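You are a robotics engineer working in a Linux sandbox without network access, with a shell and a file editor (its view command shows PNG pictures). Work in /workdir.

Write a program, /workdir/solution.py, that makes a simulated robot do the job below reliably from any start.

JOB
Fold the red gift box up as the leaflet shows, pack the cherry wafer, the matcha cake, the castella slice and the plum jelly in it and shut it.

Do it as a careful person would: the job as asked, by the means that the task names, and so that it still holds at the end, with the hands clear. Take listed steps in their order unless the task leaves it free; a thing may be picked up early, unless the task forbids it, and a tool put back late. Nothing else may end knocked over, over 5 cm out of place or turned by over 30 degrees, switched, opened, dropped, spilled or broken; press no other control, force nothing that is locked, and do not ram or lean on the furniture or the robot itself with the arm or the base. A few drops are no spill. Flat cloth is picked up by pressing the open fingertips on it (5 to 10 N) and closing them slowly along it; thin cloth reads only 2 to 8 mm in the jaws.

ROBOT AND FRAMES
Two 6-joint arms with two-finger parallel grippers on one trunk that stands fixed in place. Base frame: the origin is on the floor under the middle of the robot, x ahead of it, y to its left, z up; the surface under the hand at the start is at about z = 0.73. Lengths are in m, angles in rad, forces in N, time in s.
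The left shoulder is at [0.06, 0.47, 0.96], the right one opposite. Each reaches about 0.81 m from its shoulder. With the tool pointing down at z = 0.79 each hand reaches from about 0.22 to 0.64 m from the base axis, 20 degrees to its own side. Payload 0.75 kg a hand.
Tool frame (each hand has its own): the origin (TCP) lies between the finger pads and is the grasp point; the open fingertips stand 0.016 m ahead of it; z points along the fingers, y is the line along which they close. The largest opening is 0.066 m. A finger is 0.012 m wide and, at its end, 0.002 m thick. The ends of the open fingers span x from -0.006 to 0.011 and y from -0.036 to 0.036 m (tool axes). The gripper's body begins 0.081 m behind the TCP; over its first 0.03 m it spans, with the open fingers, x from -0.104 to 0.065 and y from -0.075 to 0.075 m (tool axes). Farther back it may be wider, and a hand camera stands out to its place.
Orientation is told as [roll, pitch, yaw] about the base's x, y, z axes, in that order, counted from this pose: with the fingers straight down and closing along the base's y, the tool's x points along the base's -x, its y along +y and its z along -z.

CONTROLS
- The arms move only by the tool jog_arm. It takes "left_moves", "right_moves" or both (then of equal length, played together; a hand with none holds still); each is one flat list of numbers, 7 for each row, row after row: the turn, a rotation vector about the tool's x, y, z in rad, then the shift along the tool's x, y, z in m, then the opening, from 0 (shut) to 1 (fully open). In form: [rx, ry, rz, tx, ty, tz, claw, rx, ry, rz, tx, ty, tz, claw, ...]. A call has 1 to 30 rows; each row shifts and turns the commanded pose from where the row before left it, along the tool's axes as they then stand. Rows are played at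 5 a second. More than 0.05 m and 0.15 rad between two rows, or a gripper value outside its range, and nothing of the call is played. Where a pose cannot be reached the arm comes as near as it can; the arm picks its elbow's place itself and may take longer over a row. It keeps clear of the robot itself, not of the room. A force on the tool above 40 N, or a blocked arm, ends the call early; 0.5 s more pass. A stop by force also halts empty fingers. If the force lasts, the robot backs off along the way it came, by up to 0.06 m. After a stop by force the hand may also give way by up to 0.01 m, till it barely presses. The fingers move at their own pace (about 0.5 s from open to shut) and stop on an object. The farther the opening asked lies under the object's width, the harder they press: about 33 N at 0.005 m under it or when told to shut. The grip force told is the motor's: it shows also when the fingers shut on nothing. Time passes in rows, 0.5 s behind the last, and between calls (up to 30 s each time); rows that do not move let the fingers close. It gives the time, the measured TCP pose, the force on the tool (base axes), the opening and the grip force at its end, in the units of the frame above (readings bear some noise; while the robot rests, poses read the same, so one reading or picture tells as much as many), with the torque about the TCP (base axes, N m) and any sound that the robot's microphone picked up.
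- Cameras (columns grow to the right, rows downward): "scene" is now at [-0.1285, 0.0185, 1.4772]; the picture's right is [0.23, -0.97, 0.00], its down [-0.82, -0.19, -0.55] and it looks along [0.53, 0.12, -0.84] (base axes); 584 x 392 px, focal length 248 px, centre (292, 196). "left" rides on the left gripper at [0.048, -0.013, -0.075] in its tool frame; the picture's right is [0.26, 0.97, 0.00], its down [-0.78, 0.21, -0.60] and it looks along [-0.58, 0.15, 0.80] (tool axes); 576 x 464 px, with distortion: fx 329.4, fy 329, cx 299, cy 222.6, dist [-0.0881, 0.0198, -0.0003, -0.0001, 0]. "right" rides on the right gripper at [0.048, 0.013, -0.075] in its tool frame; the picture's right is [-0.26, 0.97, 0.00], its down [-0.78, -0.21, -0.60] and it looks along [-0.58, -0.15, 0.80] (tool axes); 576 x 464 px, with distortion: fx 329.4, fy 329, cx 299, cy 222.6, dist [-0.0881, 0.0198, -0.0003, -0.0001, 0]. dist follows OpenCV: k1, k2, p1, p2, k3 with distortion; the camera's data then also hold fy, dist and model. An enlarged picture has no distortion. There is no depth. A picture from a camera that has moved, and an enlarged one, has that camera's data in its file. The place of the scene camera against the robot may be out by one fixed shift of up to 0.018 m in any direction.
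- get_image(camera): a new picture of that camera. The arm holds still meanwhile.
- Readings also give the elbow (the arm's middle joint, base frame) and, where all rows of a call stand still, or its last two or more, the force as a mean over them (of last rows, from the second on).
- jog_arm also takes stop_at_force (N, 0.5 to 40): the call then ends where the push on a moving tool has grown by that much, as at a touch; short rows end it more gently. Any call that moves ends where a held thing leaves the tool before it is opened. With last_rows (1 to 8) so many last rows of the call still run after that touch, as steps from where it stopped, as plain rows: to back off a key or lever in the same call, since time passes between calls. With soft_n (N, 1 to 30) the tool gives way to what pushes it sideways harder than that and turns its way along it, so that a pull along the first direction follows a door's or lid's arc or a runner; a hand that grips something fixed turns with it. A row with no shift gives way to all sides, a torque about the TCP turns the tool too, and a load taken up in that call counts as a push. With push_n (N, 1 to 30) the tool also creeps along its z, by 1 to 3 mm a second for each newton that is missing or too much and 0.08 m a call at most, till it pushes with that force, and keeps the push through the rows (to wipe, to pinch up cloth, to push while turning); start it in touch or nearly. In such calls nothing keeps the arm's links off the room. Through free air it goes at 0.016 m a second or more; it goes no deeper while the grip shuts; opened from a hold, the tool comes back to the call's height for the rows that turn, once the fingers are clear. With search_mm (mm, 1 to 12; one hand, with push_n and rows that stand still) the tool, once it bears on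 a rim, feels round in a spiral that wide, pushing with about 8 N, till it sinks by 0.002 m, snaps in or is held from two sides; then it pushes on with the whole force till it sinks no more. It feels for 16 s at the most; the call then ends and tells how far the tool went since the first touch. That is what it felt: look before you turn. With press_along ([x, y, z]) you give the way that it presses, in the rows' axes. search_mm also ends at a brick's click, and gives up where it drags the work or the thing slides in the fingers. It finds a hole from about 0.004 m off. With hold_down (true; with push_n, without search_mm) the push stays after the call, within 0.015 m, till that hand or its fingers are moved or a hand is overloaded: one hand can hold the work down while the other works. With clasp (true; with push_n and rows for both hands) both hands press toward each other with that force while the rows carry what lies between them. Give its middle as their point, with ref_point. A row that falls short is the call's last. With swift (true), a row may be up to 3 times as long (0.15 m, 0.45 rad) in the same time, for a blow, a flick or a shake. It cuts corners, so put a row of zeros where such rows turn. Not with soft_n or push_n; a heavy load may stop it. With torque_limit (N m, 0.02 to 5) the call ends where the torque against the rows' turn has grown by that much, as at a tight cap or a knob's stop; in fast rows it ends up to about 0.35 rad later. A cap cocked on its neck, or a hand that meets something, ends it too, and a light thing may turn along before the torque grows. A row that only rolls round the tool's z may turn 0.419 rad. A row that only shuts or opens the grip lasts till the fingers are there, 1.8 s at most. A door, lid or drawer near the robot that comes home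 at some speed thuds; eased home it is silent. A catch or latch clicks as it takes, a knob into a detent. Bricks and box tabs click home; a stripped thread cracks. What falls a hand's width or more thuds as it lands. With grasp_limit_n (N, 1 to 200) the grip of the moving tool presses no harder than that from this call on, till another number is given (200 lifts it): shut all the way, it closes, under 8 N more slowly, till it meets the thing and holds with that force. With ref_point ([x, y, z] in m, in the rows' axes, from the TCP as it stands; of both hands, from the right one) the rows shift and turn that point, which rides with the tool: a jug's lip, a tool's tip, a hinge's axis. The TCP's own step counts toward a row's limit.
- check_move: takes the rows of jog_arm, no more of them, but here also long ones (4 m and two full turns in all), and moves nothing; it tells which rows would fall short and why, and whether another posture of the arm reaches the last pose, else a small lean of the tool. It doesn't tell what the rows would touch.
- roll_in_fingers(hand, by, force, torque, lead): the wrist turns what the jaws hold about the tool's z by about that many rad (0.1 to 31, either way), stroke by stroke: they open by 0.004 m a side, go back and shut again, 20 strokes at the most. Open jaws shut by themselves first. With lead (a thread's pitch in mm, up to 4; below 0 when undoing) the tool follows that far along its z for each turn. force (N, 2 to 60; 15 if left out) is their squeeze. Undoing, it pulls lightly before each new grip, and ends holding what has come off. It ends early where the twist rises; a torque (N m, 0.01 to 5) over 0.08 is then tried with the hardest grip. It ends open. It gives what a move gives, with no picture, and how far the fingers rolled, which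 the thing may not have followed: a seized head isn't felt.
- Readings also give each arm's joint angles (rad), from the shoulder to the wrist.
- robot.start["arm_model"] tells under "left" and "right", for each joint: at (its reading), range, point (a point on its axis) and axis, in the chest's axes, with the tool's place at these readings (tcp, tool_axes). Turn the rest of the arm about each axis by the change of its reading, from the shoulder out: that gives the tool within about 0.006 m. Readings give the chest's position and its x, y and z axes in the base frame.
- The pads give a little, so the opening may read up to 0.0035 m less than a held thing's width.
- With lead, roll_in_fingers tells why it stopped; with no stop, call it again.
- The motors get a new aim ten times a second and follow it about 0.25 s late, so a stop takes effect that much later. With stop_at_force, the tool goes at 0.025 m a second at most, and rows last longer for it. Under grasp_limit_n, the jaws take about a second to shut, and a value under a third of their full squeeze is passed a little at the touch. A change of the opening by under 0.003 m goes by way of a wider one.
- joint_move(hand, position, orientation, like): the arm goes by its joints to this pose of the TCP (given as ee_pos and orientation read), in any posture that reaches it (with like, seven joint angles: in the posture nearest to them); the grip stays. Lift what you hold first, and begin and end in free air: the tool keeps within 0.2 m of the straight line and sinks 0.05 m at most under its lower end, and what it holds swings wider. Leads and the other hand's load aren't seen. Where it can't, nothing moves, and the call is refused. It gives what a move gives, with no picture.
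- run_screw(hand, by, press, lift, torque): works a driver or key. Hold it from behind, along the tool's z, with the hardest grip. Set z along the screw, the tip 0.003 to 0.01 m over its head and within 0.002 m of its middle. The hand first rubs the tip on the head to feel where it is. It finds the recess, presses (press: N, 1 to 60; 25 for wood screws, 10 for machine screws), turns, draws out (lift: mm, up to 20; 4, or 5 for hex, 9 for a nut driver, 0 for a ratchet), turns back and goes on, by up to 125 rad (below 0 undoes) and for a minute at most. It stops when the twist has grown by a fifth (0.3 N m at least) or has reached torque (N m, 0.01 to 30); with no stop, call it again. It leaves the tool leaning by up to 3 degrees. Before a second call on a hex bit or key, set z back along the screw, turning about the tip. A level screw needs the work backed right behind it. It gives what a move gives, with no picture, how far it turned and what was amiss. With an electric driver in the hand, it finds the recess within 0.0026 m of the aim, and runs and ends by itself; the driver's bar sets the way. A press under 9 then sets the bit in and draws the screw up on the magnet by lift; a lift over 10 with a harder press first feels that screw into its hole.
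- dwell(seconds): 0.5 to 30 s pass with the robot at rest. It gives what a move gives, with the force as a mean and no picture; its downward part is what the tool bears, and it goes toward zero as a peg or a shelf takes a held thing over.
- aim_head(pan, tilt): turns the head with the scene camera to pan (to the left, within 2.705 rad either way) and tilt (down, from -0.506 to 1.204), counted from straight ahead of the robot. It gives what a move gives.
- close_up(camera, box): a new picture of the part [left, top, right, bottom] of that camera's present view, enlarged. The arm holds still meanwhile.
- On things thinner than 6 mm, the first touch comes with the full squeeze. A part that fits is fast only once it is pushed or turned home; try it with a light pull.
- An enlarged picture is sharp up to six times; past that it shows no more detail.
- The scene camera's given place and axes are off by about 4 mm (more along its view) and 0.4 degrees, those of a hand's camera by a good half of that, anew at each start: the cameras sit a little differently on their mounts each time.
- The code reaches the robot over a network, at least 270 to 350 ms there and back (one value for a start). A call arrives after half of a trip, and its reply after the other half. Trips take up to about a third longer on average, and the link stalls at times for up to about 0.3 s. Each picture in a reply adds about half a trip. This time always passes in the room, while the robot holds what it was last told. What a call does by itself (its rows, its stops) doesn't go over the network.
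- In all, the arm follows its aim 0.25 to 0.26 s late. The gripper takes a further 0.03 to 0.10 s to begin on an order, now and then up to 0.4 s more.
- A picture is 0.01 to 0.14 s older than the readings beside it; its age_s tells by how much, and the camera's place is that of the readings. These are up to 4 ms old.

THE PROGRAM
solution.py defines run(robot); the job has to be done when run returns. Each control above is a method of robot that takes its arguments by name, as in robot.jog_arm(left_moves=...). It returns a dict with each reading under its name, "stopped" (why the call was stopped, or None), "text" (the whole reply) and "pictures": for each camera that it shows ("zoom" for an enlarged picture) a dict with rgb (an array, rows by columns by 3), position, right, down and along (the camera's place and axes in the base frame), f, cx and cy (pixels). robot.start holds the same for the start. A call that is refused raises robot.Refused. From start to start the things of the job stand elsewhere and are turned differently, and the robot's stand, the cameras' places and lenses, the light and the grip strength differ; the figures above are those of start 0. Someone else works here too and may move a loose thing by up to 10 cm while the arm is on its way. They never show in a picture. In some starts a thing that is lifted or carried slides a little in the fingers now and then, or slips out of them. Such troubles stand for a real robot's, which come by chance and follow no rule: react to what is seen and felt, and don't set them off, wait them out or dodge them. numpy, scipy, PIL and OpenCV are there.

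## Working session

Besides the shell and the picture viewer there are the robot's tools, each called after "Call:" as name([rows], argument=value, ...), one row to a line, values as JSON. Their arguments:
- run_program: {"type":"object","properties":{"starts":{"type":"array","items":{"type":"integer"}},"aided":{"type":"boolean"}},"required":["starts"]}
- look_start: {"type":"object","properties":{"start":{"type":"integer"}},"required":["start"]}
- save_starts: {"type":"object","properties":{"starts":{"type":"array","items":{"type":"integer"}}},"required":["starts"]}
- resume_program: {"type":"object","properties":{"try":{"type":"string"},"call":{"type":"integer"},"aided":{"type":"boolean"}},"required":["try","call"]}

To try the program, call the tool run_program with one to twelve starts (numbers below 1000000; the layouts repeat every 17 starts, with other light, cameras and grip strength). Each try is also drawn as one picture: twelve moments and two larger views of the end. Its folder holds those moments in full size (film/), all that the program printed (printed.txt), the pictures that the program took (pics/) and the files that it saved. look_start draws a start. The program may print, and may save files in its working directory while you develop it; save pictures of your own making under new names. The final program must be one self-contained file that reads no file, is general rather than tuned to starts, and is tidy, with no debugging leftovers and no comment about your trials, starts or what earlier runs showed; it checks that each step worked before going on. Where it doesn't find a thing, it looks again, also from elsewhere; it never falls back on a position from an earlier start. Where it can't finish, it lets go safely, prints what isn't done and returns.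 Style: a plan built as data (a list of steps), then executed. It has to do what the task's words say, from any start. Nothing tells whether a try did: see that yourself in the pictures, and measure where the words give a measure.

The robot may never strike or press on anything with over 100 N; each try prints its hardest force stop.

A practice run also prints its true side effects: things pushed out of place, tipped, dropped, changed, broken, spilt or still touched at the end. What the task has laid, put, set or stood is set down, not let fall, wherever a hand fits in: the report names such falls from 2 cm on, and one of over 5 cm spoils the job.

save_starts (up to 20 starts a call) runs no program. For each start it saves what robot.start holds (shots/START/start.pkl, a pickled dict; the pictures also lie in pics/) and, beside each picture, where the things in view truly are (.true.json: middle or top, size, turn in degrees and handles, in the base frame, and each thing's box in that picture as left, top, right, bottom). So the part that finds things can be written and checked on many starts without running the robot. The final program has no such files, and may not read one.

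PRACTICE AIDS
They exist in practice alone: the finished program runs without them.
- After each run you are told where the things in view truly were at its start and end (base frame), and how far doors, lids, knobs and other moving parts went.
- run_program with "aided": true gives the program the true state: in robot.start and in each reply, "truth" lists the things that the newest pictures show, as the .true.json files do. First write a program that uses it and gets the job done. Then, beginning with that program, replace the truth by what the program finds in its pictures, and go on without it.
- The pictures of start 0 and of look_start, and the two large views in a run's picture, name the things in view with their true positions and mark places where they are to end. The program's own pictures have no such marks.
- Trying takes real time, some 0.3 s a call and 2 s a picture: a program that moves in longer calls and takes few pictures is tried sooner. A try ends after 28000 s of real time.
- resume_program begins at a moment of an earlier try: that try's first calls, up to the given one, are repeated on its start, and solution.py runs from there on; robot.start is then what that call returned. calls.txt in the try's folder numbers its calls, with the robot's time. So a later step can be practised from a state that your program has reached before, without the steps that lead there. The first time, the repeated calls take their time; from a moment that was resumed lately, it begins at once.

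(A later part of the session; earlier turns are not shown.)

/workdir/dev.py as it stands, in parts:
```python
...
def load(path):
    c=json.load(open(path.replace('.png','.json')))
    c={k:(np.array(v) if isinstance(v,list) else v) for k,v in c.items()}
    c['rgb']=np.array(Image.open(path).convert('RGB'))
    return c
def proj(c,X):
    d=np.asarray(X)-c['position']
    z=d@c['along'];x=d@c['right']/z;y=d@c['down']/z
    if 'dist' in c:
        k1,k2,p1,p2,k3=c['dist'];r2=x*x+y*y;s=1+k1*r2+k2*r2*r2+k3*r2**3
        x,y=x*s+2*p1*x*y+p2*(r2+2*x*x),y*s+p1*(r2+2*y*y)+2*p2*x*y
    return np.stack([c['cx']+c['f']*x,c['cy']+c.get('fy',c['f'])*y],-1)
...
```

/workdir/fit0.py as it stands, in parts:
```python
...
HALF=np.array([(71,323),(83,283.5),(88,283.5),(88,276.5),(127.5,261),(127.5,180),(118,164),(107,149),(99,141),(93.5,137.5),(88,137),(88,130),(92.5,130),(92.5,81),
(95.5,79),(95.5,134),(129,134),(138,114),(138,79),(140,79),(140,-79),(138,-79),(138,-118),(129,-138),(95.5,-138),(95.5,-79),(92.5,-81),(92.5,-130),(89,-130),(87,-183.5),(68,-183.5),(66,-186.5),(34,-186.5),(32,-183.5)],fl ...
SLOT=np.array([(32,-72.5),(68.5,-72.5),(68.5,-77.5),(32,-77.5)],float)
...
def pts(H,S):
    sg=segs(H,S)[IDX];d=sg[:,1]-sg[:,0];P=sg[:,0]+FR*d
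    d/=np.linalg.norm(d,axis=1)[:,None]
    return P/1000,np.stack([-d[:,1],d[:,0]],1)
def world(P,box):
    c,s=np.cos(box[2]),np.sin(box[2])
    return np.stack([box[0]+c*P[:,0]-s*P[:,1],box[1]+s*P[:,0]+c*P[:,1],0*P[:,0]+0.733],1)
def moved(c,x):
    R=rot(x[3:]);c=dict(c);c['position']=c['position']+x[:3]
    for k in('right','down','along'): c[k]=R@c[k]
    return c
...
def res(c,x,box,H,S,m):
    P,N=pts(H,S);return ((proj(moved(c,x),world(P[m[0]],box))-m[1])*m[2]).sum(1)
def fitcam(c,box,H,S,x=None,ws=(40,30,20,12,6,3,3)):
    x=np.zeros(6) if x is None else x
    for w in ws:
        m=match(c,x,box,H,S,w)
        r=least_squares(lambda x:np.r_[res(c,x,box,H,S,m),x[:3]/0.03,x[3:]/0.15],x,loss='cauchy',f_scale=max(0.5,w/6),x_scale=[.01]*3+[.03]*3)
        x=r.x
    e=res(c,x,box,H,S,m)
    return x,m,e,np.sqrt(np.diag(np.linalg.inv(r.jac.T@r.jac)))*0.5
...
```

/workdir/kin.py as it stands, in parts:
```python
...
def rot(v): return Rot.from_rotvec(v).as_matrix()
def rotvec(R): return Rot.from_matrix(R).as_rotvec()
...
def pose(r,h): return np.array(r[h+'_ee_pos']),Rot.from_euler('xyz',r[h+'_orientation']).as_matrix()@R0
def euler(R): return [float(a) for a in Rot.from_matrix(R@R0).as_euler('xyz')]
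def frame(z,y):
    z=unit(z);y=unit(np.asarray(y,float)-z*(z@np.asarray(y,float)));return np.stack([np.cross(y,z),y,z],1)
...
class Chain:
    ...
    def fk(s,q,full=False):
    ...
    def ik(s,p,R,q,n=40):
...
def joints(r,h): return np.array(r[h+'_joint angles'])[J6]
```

View /workdir/pics/s.png

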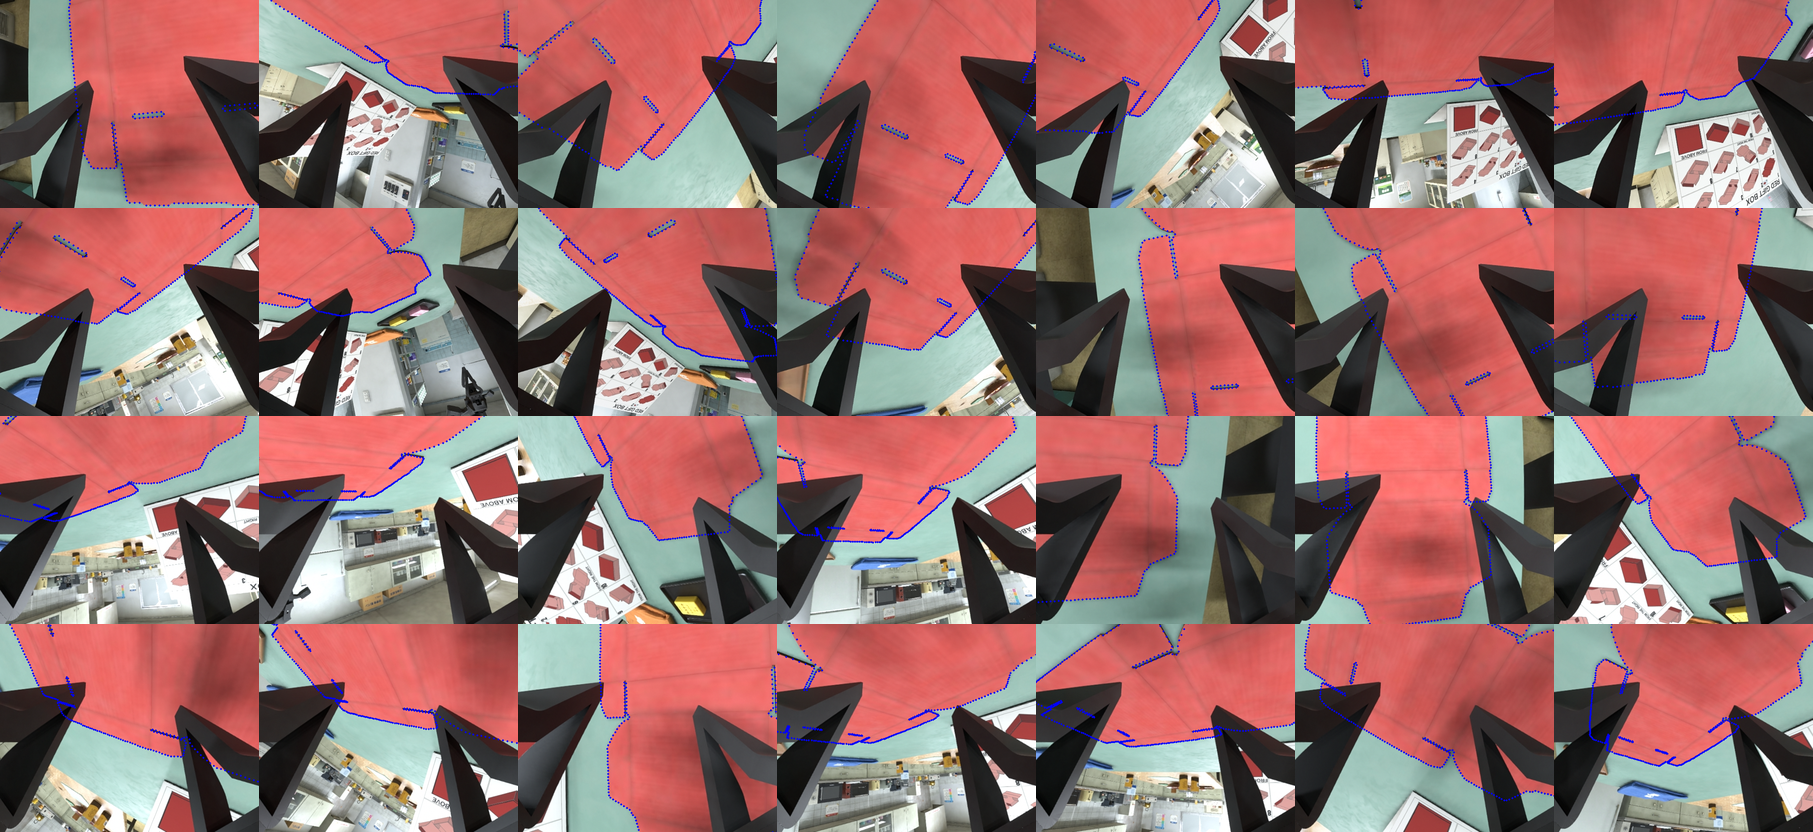

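```bash
cd /workdir; cat > fit1.py <<'E'
from fit0 import *
import warnings;warnings.simplefilter('ignore')
V=pickle.load(open('V.pkl','rb'));V=[v for v in V if np.linalg.norm(v['x'][3:])<0.15]
H=HALF.copy();S=SLOT.copy()
for it in range(4):
    # Gauss-Newton with Schur-free dense system
    n=H.size+S.size;A=np.zeros((n,n));b=np.zeros(n)
    P0=pts(H,S)[0];dP=[]
    for k in range(n):
        z=np.r_[H.ravel(),S.ravel()];z[k]+=0.1
        dP.append((pts(z[:H.size].reshape(-1,2),z[H.size:].reshape(-1,2))[0]-P0)/0.1)
    dP=np.array(dP);tot=[]
    for v in V:
        v['x'],v['m'],e,sd=fitcam(v['c'],v['box'],H,S,v['x'],(3,));m=v['m'];tot+=list(e)
        f=lambda x,P:((proj(moved(v['c'],x),world(P[m[0]],v['box']))-m[1])*m[2]).sum(1)
        Jx=np.stack([(f(v['x']+1e-5*d,P0)-e)/1e-5 for d in np.eye(6)],1)
        gu=(f(v['x'],P0+[1e-5,0])-e)/1e-5;gv=(f(v['x'],P0+[0,1e-5])-e)/1e-5
        Jh=(dP[:,m[0],0]*gu+dP[:,m[0],1]*gv).T
        w=1/np.sqrt(1+(e/0.4)**2);Jx*=w[:,None];Jh*=w[:,None];ew=e*w
        Pj=np.eye(len(e))-Jx@np.linalg.pinv(Jx);A+=Jh.T@Pj@Jh;b+=Jh.T@Pj@ew
    z=np.r_[H.ravel(),S.ravel()];z0=np.r_[HALF.ravel(),SLOT.ravel()]
    z-=np.linalg.solve(A+0.3*np.eye(n),b+0.3*(z-z0));H=z[:H.size].reshape(-1,2);S=z[H.size:].reshape(-1,2)
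    print(np.median(np.abs(tot)))
print(np.round(H,1).tolist());print(np.round(S,1).tolist())
for v in V: v['x'],v['m'],e,v['sd']=fitcam(v['c'],v['box'],H,S,v['x'],(3,3))
pickle.dump((V,H,S),open('V2.pkl','wb'))
E
time python3 fit1.py
cat > fit2.py <<'E'
from fit0 import *
V,H,S=pickle.load(open('V2.pkl','rb'))
np.set_printoptions(linewidth=200,suppress=True,precision=2)
def grav(ch,q):
    p,R,J,P=ch.fk(q,True);A=J[3:].T
    M=[(1,0.8,(P[1]+P[2])/2),(2,0.35,P[3]*.6+P[2]*.4),(3,0.4,(P[3]+P[4])/2),(4,0.12,(P[4]+P[5])/2),(5,0.45,p-R@[0.005,0,0.1])]
    return np.array([sum(A[j]@np.cross(c-P[j],[0,0,-9.81*m]) for k,m,c in M if k>=j) for j in range(6)])
for run in('runs/004_start6','runs/004_start10'):
  for h in('right','left'):
    W=[v for v in V if v['run']==run and v['h']==h];ch=Chain(W[0]['st'],h)
    fkerr=[];prev=None
    for v in W:
        p,R=pose(v['r'],h);q=joints(v['r'],h);p1,R1=ch.fk(q);fkerr.append(np.r_[(p1-p)*1000,np.degrees(rotvec(R1@R.T))])
        v['q']=q;v['g']=grav(ch,q);v['dir']=np.sign(q-prev) if prev is not None else 0*q;prev=q
    print(run,h,'fk err',np.abs(fkerr).max(0))
    def model(v,z,use):
        p,R,J,_=ch.fk(v['q'],True);c=v['c']
        dq=z[:6]+use[0]*z[6:12]*v['g']+use[1]*z[12:18]*v['dir']+use[2]*z[30:36]*np.tanh(v['g']/0.03)
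        p2,R2=ch.fk(v['q']+dq);D=R2@R.T
        pc=p2+D@(c['position']-p)+R@z[18:21]+z[24:27];Dc=rot(R@z[21:24])@D
        return np.r_[pc-c['position'],rotvec(Dc)]
    sig=np.r_[[.03]*6,[.01,.004,.006,.03,.03,.03],[.005]*6,[.0015]*3,[.004]*3,[.001]*3,[1]*3,[.01]*6]
    for use in((0,0,0),(1,0,0),(1,1,0),(1,0,1),(1,1,1)):
        def f(z):
            return np.concatenate([res(v['c'],model(v,z,use),v['box'],H,S,v['m'])/3 for v in W]+[z/sig])
        z=least_squares(f,np.zeros(36),x_scale=sig,loss='soft_l1').x
        E=[]
        for v in W:
            p,R=pose(v['r'],h);tip=p+R@[0,0,.016];c=v['c'];T=lambda x:rot(x[3:])@(tip-c['position'])+x[:3]
            x=model(v,z,use);E.append(np.r_[(T(x)-T(v['x']))*1000,np.degrees(x[3:]-v['x'][3:])])
        print(use,'rms',np.sqrt(np.mean(np.square(E),0)),'\n    off',np.degrees(z[:6]),'comp',np.degrees(z[6:12]),'bl',np.degrees(z[12:18]),'\n    cam',z[18:21]*1000,np.degrees(z[21:24]),'base',z[24:27]*1000,'play',np.degrees(z[30:]))
E
time python3 fit2.py
```

```text
0.09243735388165916
0.06298721501856844
0.04664251273191222
0.042974419143887395
[[70.8, 323.3], [82.4, 283.7], [87.9, 283.9], [88.0, 276.7], [127.3, 261.1], [127.3, 180.3], [118.7, 163.3], [108.6, 148.7], [99.6, 140.4], [93.4, 137.4], [87.9, 136.7], [87.9, 130.8], [91.7, 130.8], [91.7, 81.0], [95.1, 79.0], [95.0, 134.1], [127.9, 134.1], [138.0, 113.9], [137.8, 79.0], [139.8, 79.0], [139.9, -79.0], [137.9, -79.0], [138.1, -118.5], [128.1, -138.5], [95.2, -138.7], [95.2, -79.0], [92.5, -81.0], [93.4, -130.0], [89.3, -130.0], [86.3, -183.2], [68.0, -183.2], [66.0, -186.3], [34.0, -186.2], [32.0, -183.3]]
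[[32.1, -72.9], [68.9, -72.9], [68.9, -77.4], [32.1, -77.5]]
runs/004_start6 right fk err [0.9  0.7  0.88 0.11 0.08 0.14]
(0, 0, 0) rms [0.49 0.34 0.55 0.1  0.24 0.05] 
    off [-0.52  0.29  0.16  1.3  -0.91  1.32] comp [-0.  0.  0. -0.  0. -0.] bl [ 0.  0.  0.  0.  0. -0.] 
    cam [ 1.33 -1.14  0.39] [-0.05 -0.07 -0.  ] base [-1.7  -2.14  2.51] play [0. 0. 0. 0. 0. 0.]
(1, 0, 0) rms [0.45 0.41 0.53 0.12 0.22 0.06] 
    off [-0.56 -0.25  0.36  1.28 -0.93  1.26] comp [-0.    0.04  0.02 -0.21  0.21  0.09] bl [ 0.  0. -0. -0. -0. -0.] 
    cam [ 1.29 -1.23 -0.08] [-0.07 -0.05  0.02] base [-1.42 -1.16  0.93] play [0. 0. 0. 0. 0. 0.]
(1, 1, 0) rms [0.43 0.39 0.44 0.1  0.21 0.07] 
    off [-0.55 -0.45  0.54  1.24 -0.94  1.29] comp [ 0.    0.05 -0.01 -0.06  0.27  0.04] bl [0.01 0.01 0.02 0.01 0.   0.06] 
    cam [ 1.33 -1.21  0.28] [-0.05 -0.06  0.03] base [-1.27 -0.99  0.66] play [0. 0. 0. 0. 0. 0.]
(1, 0, 1) rms [0.45 0.34 0.53 0.1  0.21 0.06] 
    off [-0.58 -0.27  0.35  1.26 -0.92  1.26] comp [ 0.    0.04  0.03  0.29 -0.13 -0.02] bl [ 0. -0.  0.  0.  0.  0.] 
    cam [ 1.33 -1.23 -0.33] [-0.08 -0.07  0.02] base [-1.46 -0.63  0.56] play [-0.   -0.03  0.04 -0.08  0.06 -0.05]
(1, 1, 1) rms [0.43 0.29 0.42 0.07 0.2  0.07] 
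    off [-0.57 -0.5   0.6   1.22 -0.94  1.29] comp [ 0.    0.06 -0.03  0.58 -0.11 -0.01] bl [0.01 0.02 0.03 0.03 0.01 0.04] 
    cam [ 1.37 -1.25 -0.01] [-0.06 -0.08  0.04] base [-1.17 -0.37  0.35] play [ 0.   -0.05  0.06 -0.1   0.07 -0.04]
runs/004_start6 left fk err [0.57 0.7  0.78 0.13 0.09 0.1 ]
(0, 0, 0) rms [0.43 0.29 0.34 0.06 0.13 0.04] 
    off [-0.94 -0.23  0.24  2.78 -2.   -3.62] comp [-0.  0.  0.  0.  0.  0.] bl [ 0.  0.  0. -0. -0.  0.] 
    cam [ 2.15  0.88 -0.93] [-0.03  0.15  0.01] base [-5.63  1.89  1.37] play [0. 0. 0. 0. 0. 0.]
(1, 0, 0) rms [0.48 0.29 0.34 0.06 0.14 0.05] 
    off [-0.93 -0.39  0.3   2.77 -2.   -3.61] comp [-0.    0.01  0.01 -0.34 -0.08 -0.03] bl [ 0.  0. -0.  0. -0.  0.] 
    cam [ 2.17  0.84 -1.46] [-0.04  0.16  0.01] base [-5.2   1.56  0.64] play [0. 0. 0. 0. 0. 0.]
(1, 1, 0) rms [0.47 0.3  0.35 0.06 0.15 0.05] 
    off [-0.93 -0.5   0.38  2.77 -1.97 -3.63] comp [-0.    0.02  0.02 -0.42 -0.21 -0.05] bl [ 0.02  0.01  0.   -0.    0.02  0.  ] 
    cam [ 2.16  0.88 -1.68] [-0.    0.16 -0.01] base [-4.65  1.24  0.26] play [0. 0. 0. 0. 0. 0.]
(1, 0, 1) rms [0.46 0.29 0.34 0.06 0.14 0.05] 
    off [-0.92 -0.38  0.25  2.77 -2.01 -3.61] comp [-0.    0.01  0.03 -0.36  0.13 -0.  ] bl [ 0.  0. -0. -0.  0. -0.] 
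    cam [ 2.19  0.87 -1.53] [-0.03  0.16  0.01] base [-5.01  1.56  0.58] play [-0.   -0.04  0.03 -0.   -0.03  0.01]
(1, 1, 1) rms [0.46 0.31 0.35 0.06 0.15 0.05] 
    off [-0.92 -0.52  0.36  2.78 -1.97 -3.61] comp [-0.    0.02  0.03 -0.43  0.02 -0.01] bl [ 0.03  0.    0.   -0.    0.02  0.01] 
    cam [ 2.19  0.86 -1.68] [-0.    0.16  0.  ] base [-4.4   1.2   0.23] play [-0.   -0.06  0.04 -0.   -0.03 -0.02]
runs/004_start10 right fk err [0.62 0.75 1.03 0.18 0.08 0.12]
(0, 0, 0) rms [0.47 0.64 0.34 0.17 0.16 0.04] 
    off [ 0.72  0.76 -0.3  -3.04  2.49  0.84] comp [ 0.  0. -0.  0.  0. -0.] bl [ 0. -0.  0. -0. -0. -0.] 
    cam [ 1.98 -1.13 -3.79] [-0.13 -0.04 -0.04] base [7.29 3.42 1.11] play [0. 0. 0. 0. 0. 0.]
(1, 0, 0) rms [0.53 0.69 0.24 0.18 0.24 0.06] 
    off [ 0.79  1.58 -0.52 -3.07  2.54  0.95] comp [-0.   -0.05 -0.11 -0.91 -0.37 -0.48] bl [ 0. -0.  0.  0.  0.  0.] 
    cam [ 2.25 -0.74 -4.11] [-0.05 -0.1  -0.05] base [6.89 1.46 2.46] play [0. 0. 0. 0. 0. 0.]
(1, 1, 0) rms [0.46 0.68 0.21 0.15 0.2  0.05] 
    off [ 0.84  1.46 -0.47 -3.22  2.52  1.07] comp [-0.   -0.05 -0.1  -0.63 -0.21 -0.45] bl [ 0.    0.01  0.05  0.01 -0.02  0.03] 
    cam [ 2.26 -0.76 -3.47] [-0.07 -0.04 -0.02] base [6.93 1.21 2.37] play [0. 0. 0. 0. 0. 0.]
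(1, 0, 1) rms [0.54 0.66 0.22 0.18 0.22 0.06] 
    off [ 0.78  1.38 -0.44 -3.09  2.55  0.97] comp [ 0.   -0.05 -0.1  -0.81 -0.61 -0.06] bl [ 0. -0.  0. -0.  0.  0.] 
    cam [ 2.23 -0.81 -4.33] [-0.07 -0.1  -0.05] base [6.88 1.9  2.08] play [ 0.    0.12 -0.05 -0.01  0.04 -0.18]
(1, 1, 1) rms [0.47 0.65 0.21 0.14 0.18 0.05] 
    off [ 0.84  1.27 -0.38 -3.23  2.53  1.09] comp [-0.   -0.04 -0.11 -0.76 -0.42 -0.05] bl [ 0.    0.01  0.05  0.   -0.01  0.03] 
    cam [ 2.22 -0.85 -3.75] [-0.09 -0.03 -0.02] base [6.98 1.55 2.07] play [ 0.    0.12 -0.04  0.03  0.05 -0.16]
runs/004_start10 left fk err [0.62 0.65 0.58 0.12 0.13 0.16]
(0, 0, 0) rms [0.4  0.32 0.39 0.06 0.17 0.05] 
    off [ 0.16  0.01 -0.27  0.19 -0.17 -1.86] comp [ 0.  0. -0. -0. -0.  0.] bl [ 0.  0. -0.  0.  0.  0.] 
    cam [0.35 1.09 0.75] [ 0.13 -0.09  0.02] base [-2.06  0.57 -0.1 ] play [0. 0. 0. 0. 0. 0.]
(1, 0, 0) rms [0.4  0.34 0.39 0.06 0.17 0.05] 
    off [ 0.17 -0.02 -0.21  0.2  -0.18 -1.86] comp [-0.    0.   -0.03  0.21  0.09 -0.04] bl [-0.  0.  0.  0.  0. -0.] 
    cam [0.32 1.1  1.05] [ 0.13 -0.09  0.02] base [-2.14  0.68  0.09] play [0. 0. 0. 0. 0. 0.]
(1, 1, 0) rms [0.38 0.34 0.38 0.05 0.16 0.05] 
    off [ 0.18 -0.08 -0.19  0.21 -0.16 -1.87] comp [ 0.    0.01 -0.01  0.13 -0.01  0.  ] bl [ 0.02  0.01  0.01  0.    0.01 -0.01] 
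    cam [0.29 1.12 0.89] [ 0.14 -0.09  0.02] base [-1.75  0.56 -0.11] play [0. 0. 0. 0. 0. 0.]
(1, 0, 1) rms [0.39 0.33 0.38 0.06 0.16 0.05] 
    off [ 0.18 -0.05 -0.2   0.2  -0.2  -1.85] comp [ 0.    0.01 -0.    0.3   0.33  0.  ] bl [-0. -0. -0. -0. -0. -0.] 
    cam [0.34 1.1  0.97] [ 0.13 -0.08  0.02] base [-1.92  0.69  0.02] play [ 0.   -0.01 -0.02 -0.02 -0.03  0.01]
(1, 1, 1) rms [0.36 0.33 0.37 0.05 0.15 0.05] 
    off [ 0.2  -0.14 -0.16  0.21 -0.17 -1.85] comp [0.   0.01 0.   0.13 0.24 0.  ] bl [0.02 0.   0.01 0.01 0.01 0.  ] 
    cam [0.33 1.06 0.88] [ 0.14 -0.09  0.02] base [-1.46  0.56 -0.12] play [ 0.   -0.02 -0.02 -0.   -0.04  0.01]
real	0m13.998s
user	0m21.434s
sys	0m0.655s

real	3m12.365s
user	3m31.262s
sys	0m0.500s
```

```bash
cd /workdir; cat > solution.py <<'E'
import sys,pickle;sys.path.insert(0,'/workdir')
from kin import *
def run(robot):
    log=[];st=robot.start;rng=np.random.default_rng(1)
    ch={h:Chain(st,h) for h in('left','right')};cmd={};qc={}
    for P0,tilt in(((0.36,0.2,0.86),0.3),((0.45,0.13,0.85),0.9),((0.33,0.42,0.86),0.0)):
        for h,sg in(('left',1),('right',-1)):
            P=np.array(P0)*[1,sg,1];R=frame([tilt*.5,-sg*tilt,-1],[0,1,0])
            r=robot.joint_move(hand=h,position=P.tolist(),orientation=euler(R));cmd[h]=(P,R)
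            qc[h]=ch[h].ik(P,R,joints(r,h))[0]
        q0=dict(qc)
        for i in range(16):
            mv={};prev=dict(qc);n=int(rng.choice([2,5,10]))
            for h in ch:
                s=np.where(rng.random(6)<0.5+np.clip((q0[h]-qc[h])*8,-.5,.5),1,-1)
                q1=qc[h]+s*rng.uniform(0.025,0.045,6);rows=[]
                for k in range(1,n+1):
                    p,R=ch[h].fk(qc[h]+(q1-qc[h])*k/n);p0,Rp=cmd[h]
                    rows+=[*rotvec(Rp.T@R),*(Rp.T@(p-p0)),0.];cmd[h]=(p,R)
                qc[h]=q1;mv[h+'_moves']=[float(a) for a in rows]
            r=robot.jog_arm(**mv);r2=robot.dwell(seconds=0.5) if i%2 else None
            log.append((prev,dict(qc),n,r,r2))
    pickle.dump((st,log),open('log.pkl','wb'))
E
cat > servo.py <<'E'
import pickle,sys,glob
from kin import *
np.set_printoptions(linewidth=200,suppress=True,precision=2)
def grav(ch,q):
    p,R,J,P=ch.fk(q,True);A=J[3:].T
    M=[(1,0.8,(P[1]+P[2])/2),(2,0.35,P[3]*.6+P[2]*.4),(3,0.4,(P[3]+P[4])/2),(4,0.12,(P[4]+P[5])/2),(5,0.45,p-R@[0.005,0,0.1])]
    return np.array([sum(A[j]@np.cross(c-P[j],[0,0,-9.81*m]) for k,m,c in M if k>=j) for j in range(6)])
for d in sys.argv[1:]:
  st,log=pickle.load(open(d+'/log.pkl','rb'))
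  for h in('left','right'):
    ch=Chain(st,h);E=[];Sg=[];G=[];T=[];N=[];Cr=[]
    for prev,qc,n,r,r2 in log:
        q=ch.ik(*pose(r,h),joints(r,h))[0];E.append(qc[h]-q);Sg.append(np.sign(qc[h]-prev[h]));G.append(grav(ch,q));N.append(n)
        T.append(ch.fk(q,True)[2].T@np.r_[r[h+'_ft_force'],r[h+'_wrist_torque']])
        if r2: Cr.append((ch.ik(*pose(r2,h),joints(r2,h))[0]-q)*Sg[-1])
    E,Sg,G,T,N=map(np.array,(E,Sg,G,T,N));print(d,h,'creep mrad',np.mean(Cr,0)*1e3,np.std(Cr,0)*1e3)
    for j in range(6):
        A=np.stack([Sg[:,j],Sg[:,j]*(abs(G[:,j])-abs(G[:,j]).mean()),G[:,j]-G[:,j].mean(),1+0*N,Sg[:,j]*(1/N-np.mean(1/N))],1)
        x=np.linalg.lstsq(A,E[:,j]*1e3,rcond=1e-3)[0];k=np.polyfit(E[:,j],T[:,j],1)
        print(j,'fr,fr*load,sag,const,speed',x,'rms',round(np.std(A@x-E[:,j]*1e3),2),'g',round(G[:,j].mean(),2),round(G[:,j].std(),2),'Kp',k,round(np.std(np.polyval(k,E[:,j])-T[:,j]),2))
E
```

```text
(no output)
```

Call:
run_program(starts=[6,10,7])

```text
start 6: the program ran to its end; ended at 147 s after 78 calls; force stops 0; side effects: none; picture: runs/005_start6/film.png
truly, at the start (base frame, m): red gift box middle [0.454, -0.016, 0.731], turned 5.0 degrees; cherry wafer middle [0.376, 0.439, 0.743], turned -66.0 degrees; red gift box inside top [0.454, -0.014, 0.733], turned 5.0 degrees; matcha cake middle [0.369, -0.412, 0.743], turned 13.0 degrees; castella slice middle [0.469, 0.476, 0.743], turned -71.0 degrees; plum jelly middle [0.341, -0.316, 0.743], turned 22.0 degrees; red gift box left front ear middle [0.349, -0.134, 0.731], turned to -0.0 degrees (shut 90.0, open 0.0); red gift box left side middle [0.339, -0.027, 0.731], turned to 0.0 degrees (shut 90.0, open 0.0); red gift box left lid wing middle [0.329,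 0.183, 0.731], turned to 0.0 degrees (shut 90.0, open 0.0); red gift box front wall middle [0.464, -0.121, 0.731], turned to -0.0 degrees (shut 90.0, open 0.0); red gift box lid middle [0.434, 0.19, 0.731], turned to 0.0 degrees (shut 90.0, open 0.0); red gift box wall top middle [0.466, -0.148, 0.731], turned to -0.0 degrees (shut 90.0, open 0.0); red gift box inner wall middle [0.469, -0.175, 0.731], turned to 0.0 degrees (shut 90.0, open 0.0); red gift box lid flap middle [0.425, 0.285, 0.731], turned to 0.0 degrees (shut 90.0, open 0.0); red gift box left back ear middle [0.329, 0.078, 0.731], turned to 0.0 degrees (shut 90.0, open 0.0); red gift box back wall middle [0.444, 0.09, 0.731], turned to -0.0 degrees (shut 90.0, open 0.0)
truly, at the end (base frame, m): red gift box middle [0.454, -0.016, 0.731], turned 5.0 degrees; cherry wafer middle [0.376, 0.439, 0.743], turned -66.0 degrees; red gift box inside top [0.454, -0.014, 0.733], turned 5.0 degrees; matcha cake middle [0.369, -0.412, 0.743], turned 13.0 degrees; castella slice middle [0.469, 0.476, 0.743], turned -71.0 degrees; plum jelly middle [0.341, -0.316, 0.743], turned 22.0 degrees; brown sweets tray middle [0.355, -0.364, 0.737], turned 17.0 degrees; black sweets tray middle [0.423, 0.458, 0.737], turned -69.0 degrees; red gift box lid flap middle [0.425, 0.285, 0.731], turned to 0.0 degrees (shut 90.0, open 0.0); red gift box left lid wing middle [0.329, 0.183, 0.731], turned to 0.0 degrees (shut 90.0, open 0.0); red gift box lid middle [0.434, 0.19, 0.731], turned to 0.0 degrees (shut 90.0, open 0.0); red gift box inner wall middle [0.469, -0.175, 0.731], turned to 0.0 degrees (shut 90.0, open 0.0); red gift box left front ear middle [0.349, -0.134, 0.731], turned to -0.0 degrees (shut 90.0, open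 0.0); red gift box wall top middle [0.466, -0.148, 0.731], turned to -0.0 degrees (shut 90.0, open 0.0); red gift box right lid wing middle [0.539, 0.203, 0.731], turned to 0.0 degrees (shut 90.0, open 0.0); red gift box front wall middle [0.464, -0.121, 0.731], turned to -0.0 degrees (shut 90.0, open 0.0)
truly, parts that move: red gift box left front ear turns from 90 (shut) to 0 (open) degrees: -0 at the start, -0 to -0 on the way, -0 at the end; red gift box left side turns from 90 (shut) to 0 (open) degrees: 0 at the start, 0 to 0 on the way, 0 at the end; red gift box left lid wing turns from 90 (shut) to 0 (open) degrees: 0 at the start, 0 to 0 on the way, 0 at the end; red gift box front wall turns from 90 (shut) to 0 (open) degrees: -0 at the start, -0 to -0 on the way, -0 at the end; red gift box lid turns from 90 (shut) to 0 (open) degrees: 0 at the start, 0 to 0 on the way, 0 at the end; red gift box wall top turns from 90 (shut) to 0 (open) degrees: -0 at the start, -0 to -0 on the way, -0 at the end; red gift box inner wall turns from 90 (shut) to 0 (open) degrees: 0 at the start, 0 to 0 on the way, 0 at the end; red gift box lid flap turns from 90 (shut) to 0 (open) degrees: 0 at the start, 0 to 0 on the way, 0 at the end

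start 10: the program ran to its end; ended at 147 s after 78 calls; force stops 0; side effects: none; picture: runs/005_start10/film.png
truly, at the start (base frame, m): red gift box middle [0.446, -0.025, 0.731], turned -3.0 degrees; cherry wafer middle [0.512, 0.417, 0.743], turned 68.0 degrees; red gift box inside top [0.446, -0.024, 0.733], turned -3.0 degrees; matcha cake middle [0.345, -0.326, 0.743], turned -107.0 degrees; castella slice middle [0.422, 0.459, 0.743], turned 63.0 degrees; plum jelly middle [0.443, -0.348, 0.743], turned -98.0 degrees; red gift box left front ear middle [0.324, -0.126, 0.731], turned to -0.0 degrees (shut 90.0, open 0.0); red gift box wall top middle [0.438, -0.158, 0.731], turned to -0.0 degrees (shut 90.0, open 0.0); red gift box inner wall middle [0.436, -0.185, 0.731], turned to 0.0 degrees (shut 90.0, open 0.0); red gift box front wall middle [0.439, -0.131, 0.731], turned to -0.0 degrees (shut 90.0, open 0.0); red gift box left lid wing middle [0.353, 0.19, 0.731], turned to 0.0 degrees (shut 90.0, open 0.0); red gift box left side middle [0.33, -0.018, 0.731], turned to 0.0 degrees (shut 90.0, open 0.0); red gift box lid middle [0.458, 0.181, 0.731], turned to 0.0 degrees (shut 90.0, open 0.0); red gift box left back ear middle [0.337, 0.087, 0.731], turned to 0.0 degrees (shut 90.0, open 0.0); red gift box lid flap middle [0.464, 0.276, 0.731], turned to 0.0 degrees (shut 90.0, open 0.0); brown sweets tray middle [0.394, -0.337, 0.737], turned -103.0 degrees
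truly, at the end (base frame, m): red gift box middle [0.446, -0.025, 0.731], turned -3.0 degrees; cherry wafer middle [0.512, 0.417, 0.743], turned 68.0 degrees; red gift box inside top [0.446, -0.024, 0.733], turned -3.0 degrees; matcha cake middle [0.345, -0.326, 0.743], turned -107.0 degrees; castella slice middle [0.422, 0.459, 0.743], turned 63.0 degrees; plum jelly middle [0.443, -0.348, 0.743], turned -98.0 degrees; brown sweets tray middle [0.394, -0.337, 0.737], turned -103.0 degrees; black sweets tray middle [0.467, 0.438, 0.737], turned 65.0 degrees; red gift box lid flap middle [0.464, 0.276, 0.731], turned to 0.0 degrees (shut 90.0, open 0.0); red gift box left lid wing middle [0.353, 0.19, 0.731], turned to 0.0 degrees (shut 90.0, open 0.0); red gift box inner wall middle [0.436, -0.185, 0.731], turned to 0.0 degrees (shut 90.0, open 0.0); red gift box lid middle [0.458, 0.181, 0.731], turned to 0.0 degrees (shut 90.0, open 0.0); red gift box wall top middle [0.438, -0.158, 0.731], turned to -0.0 degrees (shut 90.0, open 0.0); folded orange t-shirt middle [0.47, -0.411, 0.559], turned -89.0 degrees; red gift box left front ear middle [0.324, -0.126, 0.731], turned to -0.0 degrees (shut 90.0, open 0.0); red gift box front wall middle [0.439, -0.131, 0.731], turned to -0.0 degrees (shut 90.0, open 0.0)
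truly, parts that move: red gift box left front ear turns from 90 (shut) to 0 (open) degrees: -0 at the start, -0 to -0 on the way, -0 at the end; red gift box wall top turns from 90 (shut) to 0 (open) degrees: -0 at the start, -0 to -0 on the way, -0 at the end; red gift box inner wall turns from 90 (shut) to 0 (open) degrees: 0 at the start, 0 to 0 on the way, 0 at the end; red gift box front wall turns from 90 (shut) to 0 (open) degrees: -0 at the start, -0 to -0 on the way, -0 at the end; red gift box left lid wing turns from 90 (shut) to 0 (open) degrees: 0 at the start, 0 to 0 on the way, 0 at the end; red gift box left side turns from 90 (shut) to 0 (open) degrees: 0 at the start, 0 to 0 on the way, 0 at the end; red gift box lid turns from 90 (shut) to 0 (open) degrees: 0 at the start, 0 to 0 on the way, 0 at the end; red gift box left back ear turns from 90 (shut) to 0 (open) degrees: 0 at the start, 0 to 0 on the way, 0 at the end

start 7: the program ran to its end; ended at 147 s after 78 calls; force stops 0; side effects: none; picture: runs/005_start7/film.png
truly, at the start (base frame, m): red gift box middle [0.454, 0.147, 0.731], turned -176.0 degrees; cherry wafer middle [0.346, 0.446, 0.743], turned -55.0 degrees; red gift box inside top [0.454, 0.145, 0.733], turned -176.0 degrees; matcha cake middle [0.466, -0.293, 0.743], turned 177.0 degrees; castella slice middle [0.431, 0.498, 0.743], turned -60.0 degrees; plum jelly middle [0.468, -0.393, 0.743], turned -174.0 degrees; red gift box right front ear middle [0.331, 0.246, 0.731], turned to -0.0 degrees (shut 90.0, open 0.0); red gift box right lid wing middle [0.363, -0.069, 0.731], turned to 0.0 degrees (shut 90.0, open 0.0); red gift box right back ear middle [0.346, 0.034, 0.731], turned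 to 0.0 degrees (shut 90.0, open 0.0); red gift box right side middle [0.338, 0.139, 0.731], turned to 0.0 degrees (shut 90.0, open 0.0); red gift box front wall middle [0.447, 0.253, 0.731], turned to -0.0 degrees (shut 90.0, open 0.0); red gift box wall top middle [0.445, 0.28, 0.731], turned to -0.0 degrees (shut 90.0, open 0.0); red gift box inner wall middle [0.443, 0.307, 0.731], turned to -0.0 degrees (shut 90.0, open 0.0); red gift box lid middle [0.468, -0.059, 0.731], turned to 0.0 degrees (shut 90.0, open 0.0); red gift box back wall middle [0.461, 0.042, 0.731], turned to -0.0 degrees (shut 90.0, open 0.0); red gift box left front ear middle [0.562, 0.262, 0.731], turned to -0.0 degrees (shut 90.0, open 0.0)
truly, at the end (base frame, m): red gift box middle [0.454, 0.147, 0.731], turned -176.0 degrees; cherry wafer middle [0.346, 0.446, 0.743], turned -55.0 degrees; red gift box inside top [0.454, 0.145, 0.733], turned -176.0 degrees; matcha cake middle [0.466, -0.293, 0.743], turned 177.0 degrees; castella slice middle [0.431, 0.498, 0.743], turned -60.0 degrees; plum jelly middle [0.468, -0.393, 0.743], turned -174.0 degrees; black sweets tray middle [0.389, 0.472, 0.737], turned -58.0 degrees; brown sweets tray middle [0.467, -0.343, 0.737], turned -179.0 degrees; red gift box inner wall middle [0.443, 0.307, 0.731], turned to -0.0 degrees (shut 90.0, open 0.0); red gift box right front ear middle [0.331, 0.246, 0.731], turned to -0.0 degrees (shut 90.0, open 0.0); red gift box wall top middle [0.445, 0.28, 0.731], turned to -0.0 degrees (shut 90.0, open 0.0); red gift box front wall middle [0.447, 0.253, 0.731], turned to -0.0 degrees (shut 90.0, open 0.0); red gift box right side middle [0.338, 0.139, 0.731], turned to 0.0 degrees (shut 90.0, open 0.0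); red gift box left front ear middle [0.562, 0.262, 0.731], turned to -0.0 degrees (shut 90.0, open 0.0); red gift box lid flap middle [0.475, -0.154, 0.731], turned to 0.0 degrees (shut 90.0, open 0.0); red gift box right lid wing middle [0.363, -0.069, 0.731], turned to 0.0 degrees (shut 90.0, open 0.0)
truly, parts that move: red gift box right front ear turns from 90 (shut) to 0 (open) degrees: -0 at the start, -0 to -0 on the way, -0 at the end; red gift box right lid wing turns from 90 (shut) to 0 (open) degrees: 0 at the start, 0 to 0 on the way, 0 at the end; red gift box right back ear turns from 90 (shut) to 0 (open) degrees: 0 at the start, 0 to 0 on the way, 0 at the end; red gift box right side turns from 90 (shut) to 0 (open) degrees: 0 at the start, 0 to 0 on the way, 0 at the end; red gift box front wall turns from 90 (shut) to 0 (open) degrees: -0 at the start, -0 to -0 on the way, -0 at the end; red gift box wall top turns from 90 (shut) to 0 (open) degrees: -0 at the start, -0 to -0 on the way, -0 at the end; red gift box inner wall turns from 90 (shut) to 0 (open) degrees: -0 at the start, -0 to -0 on the way, -0 at the end; red gift box lid turns from 90 (shut) to 0 (open) degrees: 0 at the start, 0 to 0 on the way, 0 at the end
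```

```bash
cd /workdir; python3 servo.py runs/005*
```

```text
runs/005_start10 left creep mrad [ 0.64  0.8   0.99  1.26  0.24 -0.11] [0.98 0.8  0.71 2.27 1.1  2.72]
0 fr,fr*load,sag,const,speed [ 5.44  0.    0.   -1.1   0.21] rms 2.96 g 0.0 0.0 Kp [-35.05  -0.04] 0.27
1 fr,fr*load,sag,const,speed [ 10.17   1.74  -3.74 -14.44   0.55] rms 1.64 g 4.38 0.94 Kp [-67.98  -0.7 ] 0.71
2 fr,fr*load,sag,const,speed [ 8.09  4.75 -4.23 -8.07 -3.08] rms 2.74 g 2.34 0.11 Kp [-163.76   -1.22] 0.64
3 fr,fr*load,sag,const,speed [ 2.46  9.31 18.23  0.77 -8.75] rms 5.97 g -0.05 0.05 Kp [-2.57 -0.01] 0.16
4 fr,fr*load,sag,const,speed [  0.75  17.97 -12.27  -0.31   0.98] rms 3.49 g 0.02 0.08 Kp [-46.51  -0.05] 0.73
5 fr,fr*load,sag,const,speed [   3.28 -165.44  470.73   -0.54    3.32] rms 7.11 g 0.01 0.01 Kp [-2.38 -0.01] 0.06
runs/005_start10 right creep mrad [0.38 0.91 1.29 0.88 0.43 0.22] [0.5  1.55 1.09 2.33 1.27 2.6 ]
0 fr,fr*load,sag,const,speed [ 6.49  0.    0.    0.26 -3.34] rms 2.11 g 0.0 0.0 Kp [-37.48   0.03] 0.28
1 fr,fr*load,sag,const,speed [ 10.56   1.76  -4.42 -13.73   1.75] rms 2.44 g 4.42 0.95 Kp [-51.05  -0.39] 0.59
2 fr,fr*load,sag,const,speed [ 9.37  0.66 -2.87 -7.86 -0.23] rms 2.68 g 2.4 0.15 Kp [-138.42   -0.95] 0.56
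3 fr,fr*load,sag,const,speed [ 3.71 30.58 25.86  0.1  -7.26] rms 4.7 g -0.05 0.05 Kp [-5.24 -0.01] 0.17
4 fr,fr*load,sag,const,speed [  2.24  -4.67 -27.82  -1.49  -1.37] rms 3.23 g 0.02 0.1 Kp [27.41  0.02] 0.74
5 fr,fr*load,sag,const,speed [   2.84 -467.48  167.13    1.06    7.57] rms 5.27 g 0.01 0.01 Kp [-3.42 -0.  ] 0.07
runs/005_start6 left creep mrad [ 0.19  0.62  1.08 -0.12  0.86  0.98] [0.94 0.67 0.86 2.27 1.11 2.64]
0 fr,fr*load,sag,const,speed [ 4.22 -0.    0.   -0.49  2.4 ] rms 3.35 g 0.0 0.0 Kp [-29.25  -0.04] 0.28
1 fr,fr*load,sag,const,speed [ 10.04   2.26  -3.82 -13.94   4.76] rms 2.46 g 4.38 0.94 Kp [-63.05  -0.57] 0.65
2 fr,fr*load,sag,const,speed [  7.79   2.02 -12.91  -8.07   9.65] rms 2.84 g 2.34 0.11 Kp [-141.64   -0.98] 0.68
3 fr,fr*load,sag,const,speed [ 2.72 40.21  8.66  1.39  2.09] rms 5.53 g -0.05 0.05 Kp [ 0.72 -0.04] 0.14
4 fr,fr*load,sag,const,speed [ 1.78 -5.04 -6.44 -1.55 -3.48] rms 3.54 g 0.02 0.08 Kp [-6.96 -0.07] 0.71
5 fr,fr*load,sag,const,speed [  4.95  95.85 509.96  -0.81   9.76] rms 6.1 g 0.01 0.01 Kp [-3.31 -0.02] 0.05
runs/005_start6 right creep mrad [0.38 0.51 1.14 1.66 0.94 0.59] [0.69 0.56 0.83 3.69 1.69 2.95]
0 fr,fr*load,sag,const,speed [ 5.08  0.    0.    0.72 -1.03] rms 2.28 g 0.0 0.0 Kp [-34.98  -0.03] 0.29
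1 fr,fr*load,sag,const,speed [  9.61   1.57  -3.74 -13.9   -4.34] rms 2.51 g 4.42 0.95 Kp [-57.54  -0.55] 0.7
2 fr,fr*load,sag,const,speed [ 8.2   1.98 -3.93 -7.8   1.23] rms 3.26 g 2.4 0.15 Kp [-148.5    -1.12] 0.79
3 fr,fr*load,sag,const,speed [ 2.5   0.67 34.99  0.17 -8.32] rms 6.56 g -0.05 0.05 Kp [-2.95 -0.  ] 0.16
4 fr,fr*load,sag,const,speed [  2.29   8.84 -14.04  -2.66  -1.88] rms 3.03 g 0.02 0.1 Kp [-11.25  -0.09] 0.74
5 fr,fr*load,sag,const,speed [   2.93 -540.64  309.72    1.36   13.76] rms 6.79 g 0.01 0.01 Kp [-1.91 -0.  ] 0.06
runs/005_start7 left creep mrad [ 0.5   0.67  0.94  1.62  0.19 -1.11] [0.55 0.69 0.83 2.93 1.11 2.7 ]
0 fr,fr*load,sag,const,speed [ 4.97  0.    0.   -0.05 -1.41] rms 2.51 g 0.0 0.0 Kp [-33.24  -0.02] 0.3
1 fr,fr*load,sag,const,speed [ 10.35   2.22  -3.93 -14.43   1.11] rms 1.99 g 4.39 0.94 Kp [-61.7  -0.6] 0.63
2 fr,fr*load,sag,const,speed [ 7.55  4.67 -4.28 -7.71  2.23] rms 2.18 g 2.34 0.11 Kp [-156.68   -1.11] 0.62
3 fr,fr*load,sag,const,speed [  3.13  31.96 -32.69   1.66  -4.29] rms 6.43 g -0.05 0.05 Kp [-5.46 -0.02] 0.15
4 fr,fr*load,sag,const,speed [ 1.49 -0.82 -4.1  -0.91 -0.38] rms 3.37 g 0.02 0.08 Kp [-15.95  -0.07] 0.69
5 fr,fr*load,sag,const,speed [   1.99 -195.61  106.55   -0.1     2.21] rms 7.43 g 0.01 0.01 Kp [-1.02 -0.01] 0.07
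runs/005_start7 right creep mrad [ 0.23  0.95  0.7   1.35  0.05 -0.19] [0.57 0.91 0.86 2.   1.65 2.79]
0 fr,fr*load,sag,const,speed [4.06 0.   0.   1.27 0.48] rms 1.93 g 0.0 0.0 Kp [-23.17  -0.  ] 0.22
1 fr,fr*load,sag,const,speed [  9.88   1.83  -4.66 -13.81  -3.45] rms 2.31 g 4.42 0.95 Kp [-60.27  -0.59] 0.65
2 fr,fr*load,sag,const,speed [ 6.77  1.32  0.94 -7.78  0.05] rms 2.55 g 2.4 0.15 Kp [-164.58   -1.24] 0.71
3 fr,fr*load,sag,const,speed [  0.37 -42.81  26.82   1.31 -17.99] rms 6.21 g -0.05 0.05 Kp [-4.98 -0.01] 0.13
4 fr,fr*load,sag,const,speed [  1.69   4.64 -21.15  -2.87  -1.21] rms 3.21 g 0.02 0.1 Kp [-12.28  -0.08] 0.68
5 fr,fr*load,sag,const,speed [   1.93 -703.38  165.21    0.56   -6.58] rms 7.88 g 0.01 0.01 Kp [-2.2  0. ] 0.06
```

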